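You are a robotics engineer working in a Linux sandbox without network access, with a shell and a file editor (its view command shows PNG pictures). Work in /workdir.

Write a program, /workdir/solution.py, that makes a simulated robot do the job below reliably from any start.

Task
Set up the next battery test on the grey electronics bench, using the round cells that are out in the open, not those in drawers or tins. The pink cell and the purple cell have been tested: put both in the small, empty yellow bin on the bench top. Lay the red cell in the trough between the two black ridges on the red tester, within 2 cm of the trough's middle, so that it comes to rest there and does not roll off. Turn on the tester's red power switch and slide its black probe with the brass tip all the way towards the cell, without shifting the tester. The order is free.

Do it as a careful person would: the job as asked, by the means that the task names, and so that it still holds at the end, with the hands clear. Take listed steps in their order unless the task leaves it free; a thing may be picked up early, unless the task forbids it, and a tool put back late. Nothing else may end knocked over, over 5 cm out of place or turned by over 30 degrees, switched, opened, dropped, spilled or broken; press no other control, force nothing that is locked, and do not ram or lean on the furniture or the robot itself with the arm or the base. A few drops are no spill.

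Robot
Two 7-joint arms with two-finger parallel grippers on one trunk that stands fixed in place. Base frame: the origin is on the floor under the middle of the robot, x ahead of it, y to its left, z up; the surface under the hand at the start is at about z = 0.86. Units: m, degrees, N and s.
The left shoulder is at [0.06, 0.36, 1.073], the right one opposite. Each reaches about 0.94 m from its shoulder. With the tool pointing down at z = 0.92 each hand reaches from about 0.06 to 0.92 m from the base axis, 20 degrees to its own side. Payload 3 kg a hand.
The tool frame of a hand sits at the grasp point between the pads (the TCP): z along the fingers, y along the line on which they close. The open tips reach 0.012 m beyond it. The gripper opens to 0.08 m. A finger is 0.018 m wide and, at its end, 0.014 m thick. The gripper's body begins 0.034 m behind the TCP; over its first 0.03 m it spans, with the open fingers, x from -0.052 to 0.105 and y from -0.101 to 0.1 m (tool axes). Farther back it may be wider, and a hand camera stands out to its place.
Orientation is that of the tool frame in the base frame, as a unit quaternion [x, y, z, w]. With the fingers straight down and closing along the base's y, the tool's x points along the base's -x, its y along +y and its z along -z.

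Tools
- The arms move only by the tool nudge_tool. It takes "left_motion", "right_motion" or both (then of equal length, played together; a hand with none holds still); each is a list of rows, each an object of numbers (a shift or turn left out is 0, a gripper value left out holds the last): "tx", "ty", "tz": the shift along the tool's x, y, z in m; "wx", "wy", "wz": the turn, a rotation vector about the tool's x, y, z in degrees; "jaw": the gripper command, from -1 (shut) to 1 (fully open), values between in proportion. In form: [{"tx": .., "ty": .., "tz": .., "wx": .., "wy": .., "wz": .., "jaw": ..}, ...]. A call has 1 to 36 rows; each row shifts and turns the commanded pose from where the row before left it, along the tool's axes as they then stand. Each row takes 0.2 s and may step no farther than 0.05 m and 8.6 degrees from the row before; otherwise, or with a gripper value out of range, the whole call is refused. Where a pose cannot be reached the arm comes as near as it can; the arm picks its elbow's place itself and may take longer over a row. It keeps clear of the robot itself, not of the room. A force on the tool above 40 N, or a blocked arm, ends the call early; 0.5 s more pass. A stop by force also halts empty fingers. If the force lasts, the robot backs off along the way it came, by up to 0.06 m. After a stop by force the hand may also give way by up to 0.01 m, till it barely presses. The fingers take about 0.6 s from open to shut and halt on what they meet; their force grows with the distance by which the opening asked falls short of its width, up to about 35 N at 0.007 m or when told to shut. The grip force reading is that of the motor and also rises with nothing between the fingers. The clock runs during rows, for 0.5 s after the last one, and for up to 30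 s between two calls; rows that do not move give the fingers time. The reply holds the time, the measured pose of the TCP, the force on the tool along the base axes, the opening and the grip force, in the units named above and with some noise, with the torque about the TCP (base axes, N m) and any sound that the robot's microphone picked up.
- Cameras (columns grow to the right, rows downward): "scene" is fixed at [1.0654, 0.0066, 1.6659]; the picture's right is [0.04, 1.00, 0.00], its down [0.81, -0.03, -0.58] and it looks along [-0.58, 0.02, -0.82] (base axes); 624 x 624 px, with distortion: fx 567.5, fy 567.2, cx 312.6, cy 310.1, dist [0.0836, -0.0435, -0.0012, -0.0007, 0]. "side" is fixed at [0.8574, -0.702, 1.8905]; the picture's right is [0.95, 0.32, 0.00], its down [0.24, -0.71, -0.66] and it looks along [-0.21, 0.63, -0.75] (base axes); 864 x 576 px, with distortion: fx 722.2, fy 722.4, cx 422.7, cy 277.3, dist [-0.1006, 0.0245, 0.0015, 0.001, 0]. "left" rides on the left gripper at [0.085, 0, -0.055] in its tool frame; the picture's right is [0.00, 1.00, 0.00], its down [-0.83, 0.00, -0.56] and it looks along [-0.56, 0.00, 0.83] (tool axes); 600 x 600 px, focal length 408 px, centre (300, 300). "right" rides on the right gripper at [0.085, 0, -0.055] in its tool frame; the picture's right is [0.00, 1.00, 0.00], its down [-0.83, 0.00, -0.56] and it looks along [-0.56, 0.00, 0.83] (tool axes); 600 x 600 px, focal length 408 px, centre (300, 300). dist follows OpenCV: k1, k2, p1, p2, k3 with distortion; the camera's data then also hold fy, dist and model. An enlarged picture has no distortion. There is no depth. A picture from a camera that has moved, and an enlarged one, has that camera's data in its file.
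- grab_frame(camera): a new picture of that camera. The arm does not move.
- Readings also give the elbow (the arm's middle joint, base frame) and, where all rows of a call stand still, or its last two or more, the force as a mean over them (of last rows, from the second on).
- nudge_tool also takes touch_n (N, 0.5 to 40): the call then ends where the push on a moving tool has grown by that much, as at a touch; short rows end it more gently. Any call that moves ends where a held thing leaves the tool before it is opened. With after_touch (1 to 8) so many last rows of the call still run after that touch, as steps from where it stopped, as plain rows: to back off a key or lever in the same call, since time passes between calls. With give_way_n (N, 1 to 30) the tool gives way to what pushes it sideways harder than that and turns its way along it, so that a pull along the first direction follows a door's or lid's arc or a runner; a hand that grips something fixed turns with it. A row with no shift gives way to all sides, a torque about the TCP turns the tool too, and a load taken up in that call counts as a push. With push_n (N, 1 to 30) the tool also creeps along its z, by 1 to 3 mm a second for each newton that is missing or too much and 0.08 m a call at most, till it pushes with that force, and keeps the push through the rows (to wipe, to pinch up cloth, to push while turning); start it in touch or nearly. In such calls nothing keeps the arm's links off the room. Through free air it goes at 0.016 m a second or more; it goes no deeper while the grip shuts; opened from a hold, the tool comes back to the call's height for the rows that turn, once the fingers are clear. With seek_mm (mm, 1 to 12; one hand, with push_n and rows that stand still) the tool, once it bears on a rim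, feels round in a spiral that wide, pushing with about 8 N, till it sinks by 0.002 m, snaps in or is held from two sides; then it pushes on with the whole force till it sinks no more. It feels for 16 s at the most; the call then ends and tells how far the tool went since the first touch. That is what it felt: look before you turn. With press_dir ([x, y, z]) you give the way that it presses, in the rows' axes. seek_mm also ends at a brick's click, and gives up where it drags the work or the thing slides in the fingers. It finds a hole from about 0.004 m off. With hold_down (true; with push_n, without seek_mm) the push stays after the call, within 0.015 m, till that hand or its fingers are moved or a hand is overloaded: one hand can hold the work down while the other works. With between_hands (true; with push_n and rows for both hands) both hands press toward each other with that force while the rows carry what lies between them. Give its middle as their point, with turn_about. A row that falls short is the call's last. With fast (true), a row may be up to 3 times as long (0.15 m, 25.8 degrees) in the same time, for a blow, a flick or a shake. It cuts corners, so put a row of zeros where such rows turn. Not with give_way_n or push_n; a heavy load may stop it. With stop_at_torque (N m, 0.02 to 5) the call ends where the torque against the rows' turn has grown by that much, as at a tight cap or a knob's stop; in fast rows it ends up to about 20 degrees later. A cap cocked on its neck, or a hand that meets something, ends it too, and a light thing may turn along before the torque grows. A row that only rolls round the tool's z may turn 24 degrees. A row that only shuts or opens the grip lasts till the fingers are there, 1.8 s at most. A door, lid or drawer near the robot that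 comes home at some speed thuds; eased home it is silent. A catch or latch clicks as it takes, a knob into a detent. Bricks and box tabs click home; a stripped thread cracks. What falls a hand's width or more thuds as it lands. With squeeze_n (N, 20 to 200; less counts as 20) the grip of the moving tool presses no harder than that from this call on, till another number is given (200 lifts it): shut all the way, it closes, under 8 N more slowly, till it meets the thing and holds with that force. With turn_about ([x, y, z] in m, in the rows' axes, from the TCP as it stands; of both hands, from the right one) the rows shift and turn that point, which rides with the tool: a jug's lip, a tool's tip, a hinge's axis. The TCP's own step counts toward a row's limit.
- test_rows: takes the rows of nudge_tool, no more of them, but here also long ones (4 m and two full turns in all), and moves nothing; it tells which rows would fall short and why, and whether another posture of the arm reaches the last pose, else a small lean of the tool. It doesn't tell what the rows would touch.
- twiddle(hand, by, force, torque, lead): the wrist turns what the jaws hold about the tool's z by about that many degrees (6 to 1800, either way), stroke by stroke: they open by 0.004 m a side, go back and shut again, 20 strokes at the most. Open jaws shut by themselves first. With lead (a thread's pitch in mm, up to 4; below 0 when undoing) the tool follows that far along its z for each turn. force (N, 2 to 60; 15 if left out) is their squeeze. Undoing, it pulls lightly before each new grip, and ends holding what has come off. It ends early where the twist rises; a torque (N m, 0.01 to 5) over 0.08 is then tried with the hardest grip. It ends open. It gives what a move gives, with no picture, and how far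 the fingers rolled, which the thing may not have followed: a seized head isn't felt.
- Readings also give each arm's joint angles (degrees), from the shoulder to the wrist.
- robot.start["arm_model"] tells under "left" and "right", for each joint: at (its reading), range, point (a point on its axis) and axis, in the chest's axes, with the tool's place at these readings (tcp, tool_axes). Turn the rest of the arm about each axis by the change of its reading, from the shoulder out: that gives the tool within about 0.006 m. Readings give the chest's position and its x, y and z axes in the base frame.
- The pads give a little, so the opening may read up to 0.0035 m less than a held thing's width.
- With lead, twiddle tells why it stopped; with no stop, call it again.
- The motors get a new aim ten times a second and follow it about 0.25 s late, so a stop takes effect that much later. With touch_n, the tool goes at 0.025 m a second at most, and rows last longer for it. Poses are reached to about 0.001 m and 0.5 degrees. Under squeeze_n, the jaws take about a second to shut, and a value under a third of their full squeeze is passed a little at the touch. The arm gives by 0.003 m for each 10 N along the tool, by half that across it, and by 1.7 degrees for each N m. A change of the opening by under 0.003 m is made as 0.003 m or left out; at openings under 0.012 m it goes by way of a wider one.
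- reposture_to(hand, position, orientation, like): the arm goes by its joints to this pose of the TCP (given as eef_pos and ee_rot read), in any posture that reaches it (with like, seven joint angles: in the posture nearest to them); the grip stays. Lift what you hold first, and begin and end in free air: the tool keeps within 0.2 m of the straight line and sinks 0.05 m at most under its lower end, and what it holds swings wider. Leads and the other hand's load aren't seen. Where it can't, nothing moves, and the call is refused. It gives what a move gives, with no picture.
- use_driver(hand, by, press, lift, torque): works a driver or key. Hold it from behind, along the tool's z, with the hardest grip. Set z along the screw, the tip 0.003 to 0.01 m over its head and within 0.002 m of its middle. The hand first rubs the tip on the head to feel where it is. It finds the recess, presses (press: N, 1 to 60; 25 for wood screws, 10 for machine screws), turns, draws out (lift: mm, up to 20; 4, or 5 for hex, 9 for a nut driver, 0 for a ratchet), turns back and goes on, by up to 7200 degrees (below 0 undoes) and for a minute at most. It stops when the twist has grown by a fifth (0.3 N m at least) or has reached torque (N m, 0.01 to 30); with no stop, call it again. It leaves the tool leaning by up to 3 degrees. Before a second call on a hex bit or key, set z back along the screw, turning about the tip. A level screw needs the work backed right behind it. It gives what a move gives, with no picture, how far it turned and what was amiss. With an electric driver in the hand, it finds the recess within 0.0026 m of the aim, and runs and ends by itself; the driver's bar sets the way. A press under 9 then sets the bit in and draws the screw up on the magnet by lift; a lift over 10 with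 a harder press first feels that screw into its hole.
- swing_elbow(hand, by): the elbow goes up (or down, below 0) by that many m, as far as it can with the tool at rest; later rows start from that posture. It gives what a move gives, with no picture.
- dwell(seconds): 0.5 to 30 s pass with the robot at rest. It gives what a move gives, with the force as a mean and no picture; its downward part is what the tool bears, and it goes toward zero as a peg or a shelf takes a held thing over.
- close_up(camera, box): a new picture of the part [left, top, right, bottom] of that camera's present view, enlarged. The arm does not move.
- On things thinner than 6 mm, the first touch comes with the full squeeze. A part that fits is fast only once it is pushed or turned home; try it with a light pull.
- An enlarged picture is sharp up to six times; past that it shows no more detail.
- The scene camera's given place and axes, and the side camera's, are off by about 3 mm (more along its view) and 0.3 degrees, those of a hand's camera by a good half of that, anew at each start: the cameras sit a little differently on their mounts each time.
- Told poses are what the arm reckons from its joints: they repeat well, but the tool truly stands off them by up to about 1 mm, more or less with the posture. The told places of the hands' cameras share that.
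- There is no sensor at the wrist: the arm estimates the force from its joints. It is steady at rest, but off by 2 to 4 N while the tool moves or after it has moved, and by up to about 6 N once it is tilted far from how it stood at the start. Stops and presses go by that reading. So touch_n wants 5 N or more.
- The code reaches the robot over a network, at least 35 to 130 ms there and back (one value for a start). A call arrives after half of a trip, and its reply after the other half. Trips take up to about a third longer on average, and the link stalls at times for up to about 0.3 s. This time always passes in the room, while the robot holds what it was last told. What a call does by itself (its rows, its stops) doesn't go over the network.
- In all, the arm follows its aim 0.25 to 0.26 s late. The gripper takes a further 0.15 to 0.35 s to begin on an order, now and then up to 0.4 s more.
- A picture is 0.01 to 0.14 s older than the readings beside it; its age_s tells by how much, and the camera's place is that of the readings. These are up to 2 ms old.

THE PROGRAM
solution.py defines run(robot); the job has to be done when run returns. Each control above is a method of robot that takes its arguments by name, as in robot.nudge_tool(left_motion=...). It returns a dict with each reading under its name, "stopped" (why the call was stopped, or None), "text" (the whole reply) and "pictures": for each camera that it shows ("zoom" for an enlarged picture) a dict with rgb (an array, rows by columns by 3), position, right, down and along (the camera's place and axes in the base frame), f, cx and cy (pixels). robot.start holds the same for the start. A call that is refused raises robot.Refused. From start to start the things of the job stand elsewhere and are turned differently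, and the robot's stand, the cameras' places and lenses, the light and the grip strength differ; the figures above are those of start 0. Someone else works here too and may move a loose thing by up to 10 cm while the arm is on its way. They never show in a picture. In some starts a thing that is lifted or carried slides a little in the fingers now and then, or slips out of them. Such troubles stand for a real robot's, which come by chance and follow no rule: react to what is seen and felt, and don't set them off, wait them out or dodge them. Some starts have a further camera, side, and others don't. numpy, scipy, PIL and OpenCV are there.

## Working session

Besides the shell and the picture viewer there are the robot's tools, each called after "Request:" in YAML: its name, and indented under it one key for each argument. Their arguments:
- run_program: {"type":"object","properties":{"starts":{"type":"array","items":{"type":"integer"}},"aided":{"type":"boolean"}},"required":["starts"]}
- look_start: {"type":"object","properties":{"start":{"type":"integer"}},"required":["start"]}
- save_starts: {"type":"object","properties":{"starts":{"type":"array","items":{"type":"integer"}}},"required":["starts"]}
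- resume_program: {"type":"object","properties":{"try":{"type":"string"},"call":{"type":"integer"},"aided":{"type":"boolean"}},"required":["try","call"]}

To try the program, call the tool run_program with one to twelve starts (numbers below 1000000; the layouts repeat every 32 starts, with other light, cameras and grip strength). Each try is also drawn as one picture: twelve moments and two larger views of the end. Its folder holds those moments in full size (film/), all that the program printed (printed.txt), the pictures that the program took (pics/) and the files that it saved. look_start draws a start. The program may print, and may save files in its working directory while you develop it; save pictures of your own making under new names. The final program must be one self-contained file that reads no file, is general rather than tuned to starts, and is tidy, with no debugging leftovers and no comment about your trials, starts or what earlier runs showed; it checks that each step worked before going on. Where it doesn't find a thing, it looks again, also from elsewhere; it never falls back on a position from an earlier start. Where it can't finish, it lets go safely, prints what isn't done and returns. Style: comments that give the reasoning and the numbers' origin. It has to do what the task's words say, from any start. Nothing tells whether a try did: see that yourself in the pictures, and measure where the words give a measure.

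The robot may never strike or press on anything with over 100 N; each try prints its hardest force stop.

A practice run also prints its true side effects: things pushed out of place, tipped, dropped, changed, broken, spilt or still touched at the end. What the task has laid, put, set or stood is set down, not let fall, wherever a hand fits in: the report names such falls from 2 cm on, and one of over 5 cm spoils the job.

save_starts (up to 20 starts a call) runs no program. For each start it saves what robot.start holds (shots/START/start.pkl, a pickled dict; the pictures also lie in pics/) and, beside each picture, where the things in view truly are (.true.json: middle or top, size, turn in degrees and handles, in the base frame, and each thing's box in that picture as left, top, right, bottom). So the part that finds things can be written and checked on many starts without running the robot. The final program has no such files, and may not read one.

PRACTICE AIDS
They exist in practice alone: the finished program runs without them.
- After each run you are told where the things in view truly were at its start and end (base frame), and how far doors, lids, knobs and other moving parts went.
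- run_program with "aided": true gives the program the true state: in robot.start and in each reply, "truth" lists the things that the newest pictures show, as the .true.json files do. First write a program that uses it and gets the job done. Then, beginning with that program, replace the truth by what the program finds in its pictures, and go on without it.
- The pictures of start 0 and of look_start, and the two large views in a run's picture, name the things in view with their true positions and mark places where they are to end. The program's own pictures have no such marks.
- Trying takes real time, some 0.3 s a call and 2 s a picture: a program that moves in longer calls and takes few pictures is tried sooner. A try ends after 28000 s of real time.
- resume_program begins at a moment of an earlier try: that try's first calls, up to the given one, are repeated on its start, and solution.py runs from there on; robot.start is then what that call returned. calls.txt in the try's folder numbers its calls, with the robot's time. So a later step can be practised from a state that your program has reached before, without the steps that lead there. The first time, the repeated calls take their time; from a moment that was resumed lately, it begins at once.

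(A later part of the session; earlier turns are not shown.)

```bash
cd /workdir && cat src/1_head.py src/2_geom.py src/3_vision.py
```

```text
"""Set up the next battery test: the pink and the purple cell go into the yellow
bin, the red cell into the tester's trough, then the tester is switched on and
its probe slid home.

Things are found by fitting the outlines of their known shapes to colour masks
of the hand cameras' pictures. Every pose of a hand is chosen by a search that
checks the arm's reach and the hand's shape against a height map of the bench.
The tester slides under some 4 N, less than its switch takes, so the left hand
holds it down while the right one works its controls.

Units are m, N and, unless a name or comment says degrees, radians.
"""
import copy
import functools
import heapq
import itertools
import math
from collections import Counter, namedtuple

import cv2
import numpy as np
from scipy.optimize import minimize
from scipy.spatial.transform import Rotation

UP = np.array([0.0, 0.0, 1.0])
BENCH_Z = 0.86      # from the task; checked against the tester's apparent size

# ------------------------------------------------------------ the things' sizes
# Measured on the things themselves. A box is (centre x, centre y, half x,
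# half y, bottom, top) in the thing's frame, with heights over the bench.
CELL_R, CELL_HALF = 0.009, 0.0325           # an 18650 cell
BIN = (0, 0, 0.0525, 0.080, 0, 0.060)
BIN_WALL, BIN_FLOOR = 0.003, 0.004
# The tester's x runs from its display to its trough, y from the probe to the
# metal end plate.
DECK = 0.030                                # height of the tester's flat top
BODY = (0, 0, 0.060, 0.085, 0.003, DECK)
DISPLAY = (-0.025, 0.030, 0.0123, 0.0334, DECK, DECK)
SWITCH_PLATE = (-0.032, -0.055, 0.0196, 0.0104, DECK, DECK)
PIVOT = (-0.032, -0.055, DECK)              # the switch's lever swings 25 degrees to either side
LEVER = (0, 0, 0.003, 0.006, 0.004, 0.023)  # upright, about its pivot
LEVER_SWEEP = PIVOT[:2] + (0.013, 0.006, DECK, DECK + 0.024)
TROUGH = (0.025, 0.003)                     # its middle
RIDGES = [(TROUGH[0] + side * 0.0135, 0.005, 0.0015, 0.033, DECK, DECK + 0.005)
          for side in (-1, 1)]
END_PLATE = (TROUGH[0], 0.047, 0.0125, 0.0035, DECK, DECK + 0.022)
PROBE = (TROUGH[0], -0.0615, 0.010, 0.0072, DECK + 0.002, DECK + 0.036)     # drawn back
BRASS_TIP = (TROUGH[0], -0.0485, 0.0035, 0.0055, DECK, DECK + 0.013)
GOALS = {"pink": "bin", "purple": "bin", "red": "tester"}
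CELLS = tuple(GOALS)
THINGS = ("bin", "tester") + CELLS


def title(name):
    return f"{name} cell" if name in CELLS else name


class Trouble(Exception):
    """A step can't go on as planned."""


class NoRoom(Trouble):
    """No pose of the hand keeps clear of the things around."""


# --------------------------------------------------------------------- geometry
def unit(v):
    return np.asarray(v, float) / np.linalg.norm(v)


def turn_z(yaw):
    c, s = math.cos(yaw), math.sin(yaw)
    return np.array([[c, -s, 0], [s, c, 0], [0, 0, 1.0]])


def frame(pose):
    """A thing's axes. Its pose is (x, y, z, yaw, slope); only a cell that leans on something has a slope."""
    c, s = math.cos(pose[4]), math.sin(pose[4])
    return turn_z(pose[3]) @ np.array([[c, 0, -s], [0, 1, 0], [s, 0, c]])


def to_base(pose, points):
    return np.asarray(points, float) @ frame(pose).T + pose[:3]


def to_thing(pose, points):
    return (np.asarray(points, float) - pose[:3]) @ frame(pose)


def stance(slope):
    """The height of a cell's middle over what its lower end rests on."""
    return CELL_HALF * abs(math.sin(slope)) + CELL_R * abs(math.cos(slope))


def corners(box, rounding=0.0):
    """The corners of a box, each as three points if its edges are rounded."""
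    x, y, half_x, half_y, bottom, top = box
    signs = np.array(list(itertools.product((-1, 1), repeat=3)))
    half = np.array([half_x, half_y, (top - bottom) / 2])
    # A rounded edge passes 0.29 radii inside both of its faces.
    insets = [(0, 0, 0)] if not rounding else rounding * np.array(
        [(0, 1, 1), (1, 0, 1), (1, 1, 0), (.29, .29, 1), (.29, 1, .29), (1, .29, .29)])
    return np.vstack([signs * (half - inset) for inset in insets]) + (x, y, (top + bottom) / 2)


def over(box, point, margin=0.0):
    """Whether a point of the thing's frame lies over the box's footprint."""
    return (abs(point[0] - box[0]) < box[2] + margin
            and abs(point[1] - box[1]) < box[3] + margin)


def angle_between(axes, other):
    return math.acos(np.clip((np.sum(axes * other) - 1) / 2, -1, 1))


# ----------------------------------------------------------------------- vision
# Hue ranges (degrees), least saturation and least brightness, once the bench's
# grey is made neutral and 1. The saturations are about half the paint's own, so
# that a mask ends in the middle of a blurred edge; the brightness keeps out black
# plastic that mirrors a colour. The red cell (hue 2) differs from the tester's
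# case (9); the bin (44) differs from the floor (36), and where shade turns the
# bin browner it is more saturated than the floor (0.67). The glossy cells take
# on some of the colour of what they lie on, and the tester some of the cell's.
COLOURS = {
    "pink": [(-45, -9, 0.27, 0.3)],
    "purple": [(-110, -65, 0.30, 0.2)],
    "red": [(-7, 5.5, 0.42, 0.3)],
    "pink on bin": [(-28, 14, 0.27, 0.12)],
    "purple on bin": [(-110, -20, 0.15, 0.12)],
    "red on bin": [(4, 20, 0.75, 0.12)],
    "red on tester": [(-7, 4, 0.42, 0.3)],
    "tester": [(-7, 20, 0.42, 0.5)],
    "bin": [(39.5, 60, 0.45, 0.2), (28, 60, 0.80, 0.2)],
    "bin or floor": [(22, 60, 0.42, 0.1)],
}


def sample(image, pixels):
    return cv2.remap(image, pixels.astype(np.float32), None, cv2.INTER_LINEAR)


class View:
    """One picture with its camera, and what can be measured in it."""

    def __init__(self, picture, origin=None):
        self.origin = np.array(picture["position"] if origin is None else origin, float)
        self.axes = np.array([picture[k] for k in ("right", "down", "along")], float)
        self.focal = np.array([picture["f"], picture.get("fy", picture["f"])], float)
        self.centre = np.array([picture["cx"], picture["cy"]], float)
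        self.dist = picture.get("dist")
        self.rgb = np.asarray(picture["rgb"], np.float32)
        rgb = cv2.GaussianBlur(self.rgb, (0, 0), 0.7)
        # The bench and the fingers are grey: they give the colour cast and the exposure.
        top, low = rgb.max(2), rgb.min(2)
        grey = rgb[(top - low < 0.25 * top) & (top > 60) & (top < 235)]
        white = np.median(grey, 0) if len(grey) > 500 else np.full(3, 128.0)
        hue, self.saturation, self.value = cv2.split(
            cv2.cvtColor((rgb / white).astype(np.float32), cv2.COLOR_RGB2HSV))
        self.hue = np.where(hue > 200, hue - 360, hue)
        self.clear = np.ones(hue.shape, np.float32)     # 0 where something is in the way
        self._masks = {}

    def project(self, points):
        """Array coordinates (column, row) of points of the base frame."""
        q = (np.asarray(points, float) - self.origin) @ self.axes.T
        x, y = (q[..., i] / np.maximum(q[..., 2], 0.005) for i in (0, 1))
        if self.dist is not None:
            k1, k2, p1, p2, k3 = self.dist
            r = np.minimum(x * x + y * y, 1.0)      # the lens model holds only inside the picture
            gain = 1 + r * (k1 + r * (k2 + r * k3))
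            x, y = (x * gain + 2 * p1 * x * y + p2 * (r + 2 * x * x),
                    y * gain + 2 * p2 * x * y + p1 * (r + 2 * y * y))
        return np.stack([x, y], -1) * self.focal + self.centre - 0.5

    def hull(self, points):
        return cv2.convexHull(self.project(points).astype(np.float32))[:, 0]

    def _limited(self, points, inside, border):
        outline = np.clip(self.hull(points), -5000, 5000).astype(np.int32)
        keep = np.full_like(self.clear, 1 - inside)
        cv2.fillConvexPoly(keep, outline, inside)
        cv2.polylines(keep, [outline], True, 0, 2 * border + 1)
        view = copy.copy(self)
        view.clear = self.clear * keep
        return view

    def behind(self, points, border=3):
        """This view, blind where a convex solid stands in the way."""
        return self._limited(points, 0, border)

    def through(self, points):
        """This view, blind except through a convex opening."""
        return self._limited(points, 1, 0)

    def at_height(self, point, z):
        """Where the line of sight through a point meets the level z."""
        ray = point - self.origin
        return self.origin + ray * (z - self.origin[2]) / ray[2]

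    def mask(self, colour, blur=0.0):
        """Where a colour is. For "any" it is the colours themselves, in units of a clear difference."""
        if (colour, blur) not in self._masks:
            if blur:
                mask = cv2.GaussianBlur(self.mask(colour), (0, 0), blur)
            elif colour == "any":
                # Lightness counts half, as highlights and shadows change it within one thing.
                mask = cv2.cvtColor(self.rgb / 255, cv2.COLOR_RGB2Lab) / (30, 15, 15)
            elif colour == "dark":
                mask = 1 - np.clip(self.value, 0, 1)
            elif colour.startswith("whole "):
                # A cell's outline is convex, but its button makes a hole or a notch in its colour.
                mask = self.mask(colour.split()[1]).astype(np.uint8)
                for patch in cv2.findContours(mask, cv2.RETR_EXTERNAL, cv2.CHAIN_APPROX_SIMPLE)[0]:
                    cv2.fillConvexPoly(mask, cv2.convexHull(patch), 1)
            elif colour == "clutter":
                # Between shadow and sheen the bench has 0.25 to 1.3 times its mean grey; white has 1.4 or more.
                mask = (self.saturation > 0.4) | (self.value < 0.22) | (self.value > 1.35)
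            else:
                mask = np.any([(self.hue > low) & (self.hue < high) & (self.saturation > pale) & (self.value > dim)
                               for low, high, pale, dim in COLOURS[colour]], 0)
            self._masks[colour, blur] = mask.astype(np.float32)
        return self._masks[colour, blur]

    def contrast(self, outlines, colour, blur):
        """How well outlines follow the edges of a colour's mask.

        Each outline is (polygon, sign, number of samples); the sign is 1 where
        the colour lies inside it and -1 where it lies outside. Returns the mean
        step of the mask across them, and the share of them that is in view."""
        points, normals = [], []
        for polygon, sign, count in outlines:
            edges = np.roll(polygon, -1, 0) - polygon
            lengths = np.maximum(np.hypot(*edges.T), 1e-6)
            ends = np.cumsum(lengths)
            along = (np.arange(count) + 0.5) * ends[-1] / count
            i = np.searchsorted(ends, along)
            tangents = edges[i] / lengths[i, None]
            area = np.sum(polygon[:, 0] * edges[:, 1] - polygon[:, 1] * edges[:, 0])
            points.append(polygon[i] + tangents * (along - ends[i] + lengths[i])[:, None])
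            normals.append(tangents[:, ::-1] * (-1, 1) * np.sign(area) * sign)
        points, reach = np.vstack(points), np.vstack(normals) * 1.5 * blur
        pairs = np.array([points + reach, points - reach])
        seen = sample(self.clear, pairs).min(0)
        steps = np.subtract(*sample(self.mask(colour, blur), pairs))
        if colour == "any":
            steps = np.tanh(np.linalg.norm(steps, axis=1))
        elif colour == "bin":       # its foot, in shade, is as brown as the floor
            steps = np.maximum(steps, np.subtract(*sample(self.mask("bin or floor", blur), pairs)))
        return np.mean(seen * steps), np.mean(seen)

    def top_view(self, colour, z, origin, shape, step):
        """A colour's mask laid on the level z: 1 for it, -1 for another, 0 for unseen."""
        rows, columns = np.indices(shape)
        pixels = self.project(np.stack([origin[0] + rows * step, origin[1] + columns * step,
                                        np.full(shape, z)], -1))
        return sample(self.clear * (2 * self.mask(colour) - 1), pixels)

    def blobs(self, colour, z, half_x, half_y, count):
        """The likeliest poses of a flat patch of this colour and size on the level z."""
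        step, origin = max(0.0025, half_y / 12), (0.30, -0.75)      # the bench within reach
        chart = self.top_view(colour, z, origin, (int(0.9 / step), int(1.5 / step)), step)
        rim = max(0.008, 0.4 * half_y)
        reach = int(math.hypot(half_x + rim, half_y + rim) / step)
        offsets = np.dstack([*(np.indices((2 * reach + 1,) * 2) - reach) * step,
                             np.zeros((2 * reach + 1,) * 2)])
        yaws, scores = np.radians(np.arange(0, 180, 10)), []
        for yaw in yaws:
            x, y, _ = np.moveaxis(np.abs(offsets @ turn_z(yaw)), -1, 0)
            inner = (x < half_x) & (y < half_y)
            ring = (x < half_x + rim) & (y < half_y + rim) & ~inner
            kernel = (inner / inner.sum() - ring / ring.sum()).astype(np.float32) / 2
            scores.append(cv2.filter2D(chart, -1, kernel, borderType=cv2.BORDER_CONSTANT))
        best, which = np.max(scores, 0), np.argmax(scores, 0)
        found = []
        while len(found) < count and best.max() > 0.3:
            i, j = np.unravel_index(best.argmax(), best.shape)
            found.append(np.array([origin[0] + i * step, origin[1] + j * step, z, yaws[which[i, j]], 0]))
            cv2.circle(best, (int(j), int(i)), int(1.5 * half_x / step), 0, -1)
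        return found


# A fit's quality nears 1 for an outline that lies on a sharp edge wherever it is in view.
Fit = namedtuple("Fit", "values quality seen")


def fit(views, colour, outlines_of, start, scales, blurs):
    """Fit the parameters of a shape to the masks of some views, coarse to fine; the worst view gives the quality.

    scales gives for each parameter a change that moves the outline by a few
    pixels; a parameter whose scale is 0 stays as it is."""
    def contrasts(values, blur):
        return np.array([view.contrast(outlines_of(view, values), colour, blur) for view in views]).T

    values, steps = np.array(start, float), np.diag(scales)[np.nonzero(scales)]
    for blur in blurs:
        simplex = np.vstack([np.zeros(len(steps)), np.eye(len(steps))]) * blur / 4
        result = minimize(lambda u: -contrasts(values + u @ steps, blur)[0].mean(), simplex[0], method="Nelder-Mead",
                          options=dict(initial_simplex=simplex, xatol=0.02 * blur, fatol=1, maxfev=200))
        values = values + result.x @ steps
    step, seen = contrasts(values, 1.25 * blurs[-1])
    return Fit(values, min(step / np.maximum(seen, 0.05)), min(seen))


def cell_outline(view, centre, axis, bare):
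    """The outline of a cell's coloured sleeve.

    The sleeve, 63 mm long and chamfered by 1 mm, covers the end with the
    button; the other end is bare metal, and may be the one that faces the camera."""
    to_camera = view.origin - centre
    axis = axis * math.copysign(1, to_camera @ axis)
    front = unit(to_camera - axis * (to_camera @ axis))
    angles = np.radians(np.arange(-90, 270, 15))[:, None]
    circle = np.cos(angles) * front + np.sin(angles) * np.cross(axis, front)

    def ring(along, radius):
        return centre + along * axis + radius * circle

    if bare:
        half = np.vstack([ring(-0.031, CELL_R)[:13], ring(0.031, CELL_R)[12::-1]])
        return [(view.project(half), 1, 80)]
    rings = [ring(end * along, radius) for end in (-1, 1) for along, radius in ((0.0305, CELL_R), (0.0315, 0.008))]
    return [(view.hull(np.vstack(rings)), 1, 80)]


# The bin's upright corners are rounded by 5 mm, and its rim by 1 mm.
BIN_POINTS = np.vstack([corners((0, 0, BIN[2] - dx, BIN[3] - dy, 0, BIN[5] - 0.001))
                        for dx, dy in ((0, 0.005), (0.0015, 0.0015), (0.005, 0))])
OUTLINES = {
    "bin": [(BIN_POINTS, 1, 160)],
    "tester": [(corners(BODY, 0.005), 1, 120), (corners(DISPLAY), -1, 60), (corners(SWITCH_PLATE), -1, 40)],
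}


def best_fit(fits):
    return max(fits, key=lambda found: found.quality * found.seen, default=None)


def turned(view, pose, yaw, slope):
    """A thing that is seen at a pose, turned otherwise: its middle stays on the line of sight."""
    return np.append(view.at_height(pose[:3], pose[2] + stance(slope) - stance(pose[4])), (yaw, slope))


def fit_thing(views, name, colour, pose, free_height=False):
    """Refine the pose of a thing; one that is level stays so."""
    def pose_at(values):
        return turned(views[0], np.append(values[:4], pose[4]), *values[3:]) if pose[4] else values

    pixel = np.linalg.norm(pose[:3] - views[0].origin) / views[0].focal[0]
    # The shapes are true to half a millimetre: from close by, finer detail is blurred away.
    zoom = max(round(0.001 / pixel) / 2, 1)
    blurs = zoom * np.array([6, 2.5, 1.2])
    arm = CELL_HALF if name in CELLS else BODY[3]
    scales = 5 * pixel * np.array([1, 1, 2 * free_height, 1 / arm, bool(pose[4]) / arm])
    if name in CELLS:
        shapes = [lambda view, values, bare=bare: cell_outline(view, pose_at(values)[:3], frame(values)[:, 0], bare)
                  for bare in (False, True)]
        blurs = blurs if pixel < 0.0006 else (3, 1.2)       # far off, a cell is only a few pixels wide
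    else:
        shapes = [lambda view, values: [(view.hull(to_base(values, points)), sign, count)
                                        for points, sign, count in OUTLINES[name]]]
    fits = []
    for shape in shapes:
        # The colour tells what it is, but shade and reflections fray its mask: any edge tells best where.
        rough = fit(views, colour, shape, pose, scales, blurs)
        fine = fit(views, "any", shape, rough.values, scales, blurs[-1:])
        fits.append(Fit(pose_at(fine.values), math.sqrt(max(rough.quality, 0) * fine.quality), fine.seen))
    return best_fit(fits)


def fit_leaning(view, others, name, pose):
    """Fit a cell that leans on something, seen about where one would lie at this pose; or None.

    To one view it may look just like a lying cell, and a lying one that is partly hidden
    may look as if it leans. It takes another view, from over 15 degrees away, to tell."""
    def contrast(view, pose):
        return view.contrast(cell_outline(view, pose[:3], frame(pose)[:, 0], bare=False), "whole " + name, 4)

    others = [other for other in others if unit(other.origin - pose[:3]) @ unit(view.origin - pose[:3]) < 0.966]
    other = max(others, key=lambda other: contrast(other, pose)[1], default=None)
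    if other is None:
        return None
    # Foreshortened, it may be at either end of a lying cell's outline.
    grid = [turned(view, np.append(to_base(pose, (x, 0, 0)), pose[3:]), *np.radians((yaw, slope)))
            for x in (-0.012, 0, 0.012) for yaw in range(0, 360, 20) for slope in (30, 50, 70)]
    starts = heapq.nlargest(2, grid, key=lambda start: contrast(view, start)[0] + contrast(other, start)[0])
    found = best_fit(fit_thing([view, other], name, "whole " + name, start) for start in starts)
    # With one end on another cell it has 15 degrees, and can be taken as if it lay.
    return found if math.sin(found.values[4]) > 0.35 else None


def read_controls(view, tester):
    """The lever's angle and the way that the probe has slid; minus infinity for one that isn't seen."""
    def read(colour, shape_at, settings):
        steps = [view.contrast([(view.hull(to_base(tester, shape_at(setting))), 1, 40)], colour, 1.2)[0]
                 for setting in settings]
        # The black probe's edges give 0.35 and the lever's 0.7.
        return settings[np.argmax(steps)] if max(steps) > 0.2 else -math.inf

    def lever_at(angle):
        return Rotation.from_euler("y", angle).apply(corners(LEVER)) + PIVOT

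    def probe_at(way):
        return corners(PROBE, 0.001) + (0, way, 0)

    return {"switch": read("red on tester", lever_at, np.radians(np.arange(-30, 31))),
            "probe": read("dark", probe_at, np.arange(-0.003, 0.024, 0.00025))}
```

```bash
cd /workdir && cat src/4_hand.py src/5_bench.py
```

```text
# ----------------------------------------------------------- the hand and the arm
SIDES = {"left": 1, "right": -1}
SHOULDER = np.array([0.06, 0.36, 1.073])    # the left one
PARKING = np.array([0.40, 0.52, 1.12])      # of the left hand: beside the other's work, out of its pictures
CAMERA = np.array([0.085, 0.0, -0.055])     # in the tool frame
CAMERA_SLANT = math.asin(0.56)              # between its view and the fingers
FULL_OPENING = 0.08
FINGER = 0.0145                             # its thickness at the tip
TIP_Z = 0.012


def prism(profile, half_y):
    """The eight corners of a solid with this four-cornered (x, z) profile."""
    return np.array([(x, y, z) for x, z in profile for y in (-half_y, half_y)])


# Convex parts in the tool frame, from the task's figures and the hand's pictures.
HAND = [
    prism([(-0.020, -0.034), (0.020, -0.034), (-0.031, -0.110), (0.031, -0.110)], 0.102),   # body
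    prism([(-0.052, -0.045), (-0.020, -0.045), (-0.052, -0.082), (-0.020, -0.082)], 0.017),  # box on it
    prism([(0.075, -0.062), (0.098, -0.049), (0.090, -0.084), (0.112, -0.070)], 0.016),     # camera
    prism([(0.020, -0.082), (0.075, -0.062), (0.020, -0.100), (0.090, -0.084)], 0.016),     # its bracket
]
# The outline of an open finger's dark pad as the hand's camera sees it.
PAD = 0.001 * np.array([(9, 48.8, 9), (9, 38.8, 9), (6, 38.6, 9), (3, 40, 9), (0, 39, 9.8),
                        (-4, 38.9, 8.7), (-9, 40.4, 5.8), (-9, 42.1, 3.4), (-9, 40.2, 1),
                        (-9, 40.3, -5.2), (-9, 48.6, -5.3), (9, 48.1, -5.8), (9, 49.1, -5.8)])


def fingers(narrowest, widest):
    """The room that the fingers take between two openings: chamfered tips and tapered shanks."""
    levels = [(0.006, FINGER, TIP_Z), (0.009, FINGER + 0.001, 0.009),
              (0.0105, 0.026, -0.023), (0.0105, 0.026, -0.034)]     # half width, thickness, z
    return [np.array([(x, side * y, z) for half, thickness, z in pair for x in (-half, half)
                      for y in (narrowest / 2, widest / 2 + thickness)])
            for side in (-1, 1) for pair in zip(levels, levels[1:])]


def surface(solid, spacing=0.004):
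    """Points all over an eight-cornered solid, closer together than the bin's wall with its margins."""
    cube = solid.reshape(2, 2, 2, 3)
    counts = [int(np.linalg.norm(np.diff(cube, axis=i), axis=-1).max() / spacing) + 2 for i in range(3)]
    weights = [np.linspace((1, 0), (0, 1), count) for count in counts]
    outer = np.ones(counts, bool)
    outer[1:-1, 1:-1, 1:-1] = False
    return np.einsum("ia,jb,kc,abcd->ijkd", *weights, cube)[outer]


@functools.lru_cache(maxsize=None)
def hand_points(narrowest, widest):
    points = np.vstack([surface(part) for part in HAND + fingers(narrowest, widest)])
    return points[points[:, 2] > -0.085]        # the rest stays above all that is on the bench


def attitude(axis, heading, tilt=0.0, pitch=0.0):
    """The tool's axes, fingers down, that lay an axis of the tool frame along a heading.

    tilt rolls the hand about that axis and pitch dips the axis."""
    across = unit(np.cross(UP, axis))
    return (Rotation.from_euler("ZYX", [heading, pitch, math.pi + tilt]).as_matrix()
            @ np.array([axis, across, np.cross(axis, across)]))


def leaning(lean):
    """The axis that is level when the hand leans; the camera rises with a positive lean."""
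    return np.array([math.cos(lean), 0.0, math.sin(lean)])


def posture(side, position, axes):
    """The distance from shoulder to wrist and the last joint's angle, about, at a pose.

    By the arm model the last joint stands 0.207 m behind the TCP and 0.088 m
    off the wrist's centre, which lies on the side of the shoulder."""
    x, y, z = axes.T
    to_shoulder = SHOULDER * (1, SIDES[side], 1) - (position - 0.207 * z)
    offset = unit(to_shoulder - z * (to_shoulder @ z))
    roll = SIDES[side] * math.degrees(math.atan2(offset @ y, offset @ x))
    return np.linalg.norm(to_shoulder - 0.088 * offset), (roll + 225) % 360 - 225


def strain(side, position, axes):
    """A cost for nearing the arm's limits; infinite beyond them.

    The arm is straight at 0.719 m, and the last joint turns 164 degrees to
    either side of -45; 25 are kept for the error of the estimate. The robot
    keeps its hands, each 0.2 m wide, some 0.25 m apart."""
    reach, roll = posture(side, position, axes)
    if reach > 0.712 or abs(roll + 45) > 139 or math.dist(position[:2], PARKING[:2] * (1, -SIDES[side])) < 0.28:
        return math.inf
    return (max(reach - 0.665, 0) / 0.03) ** 2 + (max(abs(roll + 45) - 95, 0) / 35) ** 2


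# ------------------------------------------------------ what is known of the bench
BIN_SOLIDS = [BIN[:5] + (BIN_FLOOR,)] + [
    box for side in (-1, 1) for box in (
        (side * (BIN[2] - BIN_WALL / 2), 0, BIN_WALL / 2) + BIN[3:],
        (0, side * (BIN[3] - BIN_WALL / 2), BIN[2], BIN_WALL / 2) + BIN[4:])]
BIN_MOUTH = corners((0, 0, BIN[2] - BIN_WALL, BIN[3] - BIN_WALL, BIN[5], BIN[5]))
CELL = (0, 0, CELL_HALF + 0.001, CELL_R, -CELL_R, CELL_R)       # with its button, about its middle
# A right fit has 0.7 to 0.9, and one on another thing up to 0.6. Of a part that
# is seen from close by and aslant, a right fit has 0.6 or more.
GOOD_FIT, FAIR_FIT = 0.69, 0.55
MAP_ORIGIN, MAP_SHAPE, MAP_STEP = np.array([0.35, -0.55]), (750, 1100), 0.001


def disc(radius):
    return cv2.getStructuringElement(cv2.MORPH_ELLIPSE, (2 * round(radius / MAP_STEP) + 1,) * 2)


def on_map(chart, points):
    """A map's values under points of the base frame."""
    cells = np.round((points[..., :2] - MAP_ORIGIN) / MAP_STEP).astype(int)
    return chart[tuple(np.clip(cells, 0, np.array(MAP_SHAPE) - 1).T)]


def paint(chart, points, value):
    """Fill the convex hull of points of the base frame on a map."""
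    cells = np.round((points[:, :2] - MAP_ORIGIN) / MAP_STEP).astype(np.int32)
    cv2.fillConvexPoly(chart, cv2.convexHull(cells[:, ::-1].copy()), float(value))


class Bench:
    """The things' poses as last seen, and the clutter between them."""

    def __init__(self, z=BENCH_Z, things=()):
        self.z, self.things = z, dict(things)
        self.clutter = np.zeros(MAP_SHAPE, np.float32)      # heights over the bench
        self.edge = 0                                       # the map's rows before this one show the floor
        self.views = []                                     # the last few, newest first

    def support(self, point):
        """What lies under a point: the bin, the tester or the bare bench."""
        for name, box in (("bin", BIN), ("tester", BODY)):
            if name in self.things and over(box, to_thing(self.things[name], point), -0.005):
                return name
        return "bench"

    def settle(self, view, point):
        """Where the line of sight through a point meets a cell that lies on something."""
        for name, height in (("bin", BIN_FLOOR), ("tester", DECK), ("bench", 0)):
            there = view.at_height(point, self.z + height + CELL_R)
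            if self.support(there) == name:
                break
        return there

    def guesses(self, view, name):
        if name in CELLS:
            blobs = view.blobs(name, self.z + CELL_R, CELL_HALF, CELL_R, 3)
            if "bin" in self.things:
                inside = view.through(to_base(self.things["bin"], BIN_MOUTH))
                blobs += inside.blobs(name + " on bin", self.z + CELL_R, CELL_HALF, CELL_R, 2)
            return [np.append(self.settle(view, blob[:3]), blob[3:]) for blob in blobs]
        box = BIN if name == "bin" else BODY
        # A blob's yaw is that of its long side, which is the thing's y. Seen from
        # the side the bin may look square, and the tester may face either way.
        turns = (0, 1) if name == "bin" else (-1, 1)
        return [np.array([blob[0], blob[1], self.z, blob[3] + turn * math.pi / 2, 0])
                for blob in view.blobs(name, self.z + box[5] / 2, box[3] + 0.005, box[2] + 0.005, 2)
                for turn in turns]

    def refine(self, view, name, pose):
        """Fit a thing, leaving out what the bin's walls may hide of it."""
        support = self.support(pose[:3]) if name in CELLS else "bench"
        if support == "bin":
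            view = view.through(to_base(self.things["bin"], BIN_MOUTH))
        elif name != "bin" and "bin" in self.things:
            # The bin hides nothing that is outside the same wall as the camera.
            thing, camera = to_thing(self.things["bin"], [pose[:3], view.origin])[:, :2]
            if not np.any((abs(thing) > BIN[2:4]) & (camera * np.sign(thing) > BIN[2:4])):
                view = view.behind(to_base(self.things["bin"], BIN_POINTS))
        colour = f"{name} on {support}" if f"{name} on {support}" in COLOURS else name
        return fit_thing([view], name, "whole " + name if pose[4] else colour, pose)

    def find(self, view, name, share):
        """A thing's pose in a view, or None.

        A pose is exact only if nearly all of the outline is in view. Seen at under 30
        degrees, a small raised part such as a red lever could pass for a cell far behind it."""
        last = self.things.get(name)
        poses = [pose for pose in self.guesses(view, name) + [last]
                 if pose is not None and not pose[4] and unit(view.origin - pose[:3])[2] > 0.5]
        fits = (self.refine(view, name, pose) for pose in poses)
        best = best_fit(found for found in fits if found.quality > GOOD_FIT and found.seen > share)
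        # A cell that isn't found lying where it was may lean on something. That fit
        # has to suit two views, which takes up to 0.07 off its quality.
        if name in CELLS and not (best and last is not None and math.dist(best.values[:3], last[:3]) < 0.005):
            least = max(GOOD_FIT, best.quality - 0.07 if best else 0)
            fits = (fit_leaning(view, self.views, name, pose) for pose in poses
                    if pose is not last and self.support(pose[:3]) == "bench")
            best = best_fit(found for found in fits if found and found.quality > least and found.seen > 0.7) or best
        return best and best.values

    def update(self, view, names, share=0.9):
        """Look for these things, the larger ones first; returns those that were found."""
        seen = set()
        for name in (name for name in THINGS if name in names):
            pose = self.find(view, name, share)
            if pose is not None:
                self.things[name] = pose
                seen.add(name)
        self.views = [view] + self.views[:5]
        return seen

    def confirms(self, view, name):
        """Whether a thing, seen in part and aslant, is still where it was; such a view errs by some 3 mm.

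        Long edges also fit a thing that has slid along them, so places nearby compete."""
        pose = self.things[name]
        shifts = [(x, 0, 0) for x in (0, -0.02, 0.02)] + [(0, y, 0) for y in (-0.02, 0.02, -0.05, 0.05)]
        fits = (self.refine(view, name, pose + np.append(turn_z(pose[3]) @ shift, (0, 0))) for shift in shifts)
        found = best_fit(found for found in fits if found.seen > 0.35)
        return found is not None and found.quality > FAIR_FIT and math.dist(found.values[:2], pose[:2]) < 0.007

    def check_height(self, view):
        """Take the bench's height from the tester's apparent size, if that clearly says otherwise."""
        found = best_fit(fit_thing([view], "tester", "tester", guess, free_height=True)
                         for guess in self.guesses(view, "tester"))
        # The size tells the distance to about 2 mm.
        if found and found.quality * found.seen > 0.78 and abs(found.values[2] - self.z) > 0.005:
            self.z, self.things = found.values[2], {}

    def chart_clutter(self, views):
        """Note what else is coloured, black or white in views from above: leads, tools, the floor."""
        chart = np.zeros(MAP_SHAPE, np.float32)
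        for view in views:
            for name, pose in self.things.items():
                for box in self.solids(name):
                    view = view.behind(to_base(pose, corners(box)), border=4)
            seen = view.top_view("clutter", self.z + 0.002, MAP_ORIGIN, MAP_SHAPE, MAP_STEP)
            chart = np.where(chart, chart, seen)
        # The bench begins with the first row that is mostly grey, give or take 5 mm.
        self.edge = np.argmax(chart.sum(1) < 0) + round(0.005 / MAP_STEP)
        anything = (chart > 0).astype(np.uint8)
        bulky = cv2.morphologyEx(anything, cv2.MORPH_OPEN, disc(0.004))
        # A lead that vanishes beside a cell runs on under its flank, where the pads would catch it.
        for name in set(CELLS) & set(self.things):
            near = np.zeros_like(anything)
            paint(near, to_base(self.things[name], corners(CELL)), 1)
            spots = np.argwhere(anything & cv2.dilate(near, disc(0.012)))
            if len(spots) > 20:     # 5 mm of lead
                paint(anything, MAP_ORIGIN + MAP_STEP * spots, 1)
        # The leads are 4 mm thick; the loose tools and parts stay under 25 mm.
        self.clutter = np.maximum(0.004 * anything, 0.025 * bulky)

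    @staticmethod
    def solids(name):
        if name == "tester":
            return [BODY, LEVER_SWEEP, END_PLATE, PROBE, BRASS_TIP] + RIDGES
        return BIN_SOLIDS if name == "bin" else [CELL]

    def heights(self, without=()):
        """The height map of all on the bench, except the things and parts that are to be touched.

        The floor counts as a heap, which keeps cells from being laid or rolled near the edge."""
        heights, clutter = np.zeros(MAP_SHAPE, np.float32), self.clutter.copy()
        if "floor" in without:
            clutter[:self.edge] = 0
        boxes = [to_base(pose, corners(box)) for name, pose in self.things.items()
                 for box in self.solids(name) if name not in without and box not in without]
        for box in sorted(boxes, key=lambda box: box[:, 2].max()):
            paint(heights, box, box[:, 2].max() - self.z)
        return self.z + np.maximum(heights, clutter).astype(np.float32)

    def in_place(self, name):
        """Whether a cell lies where the task wants it."""
        if name not in self.things or self.support(self.things[name][:3]) != GOALS[name]:
            return False
        if GOALS[name] == "bin":
            return True
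        cell, tester = self.things[name], self.things["tester"]
        across, along = to_thing(tester, cell[:3])[:2] - TROUGH
        # Lying flat, the cell has 4 mm or 8 degrees of play between the ridges, 13 mm to the
        # probe's tip and 8 to the end plate. With 3 mm for the sight, that is within the task's 2 cm.
        return abs(across) < 0.007 and -0.016 < along < 0.011 and abs(math.cos(cell[3] - tester[3])) < 0.2
```

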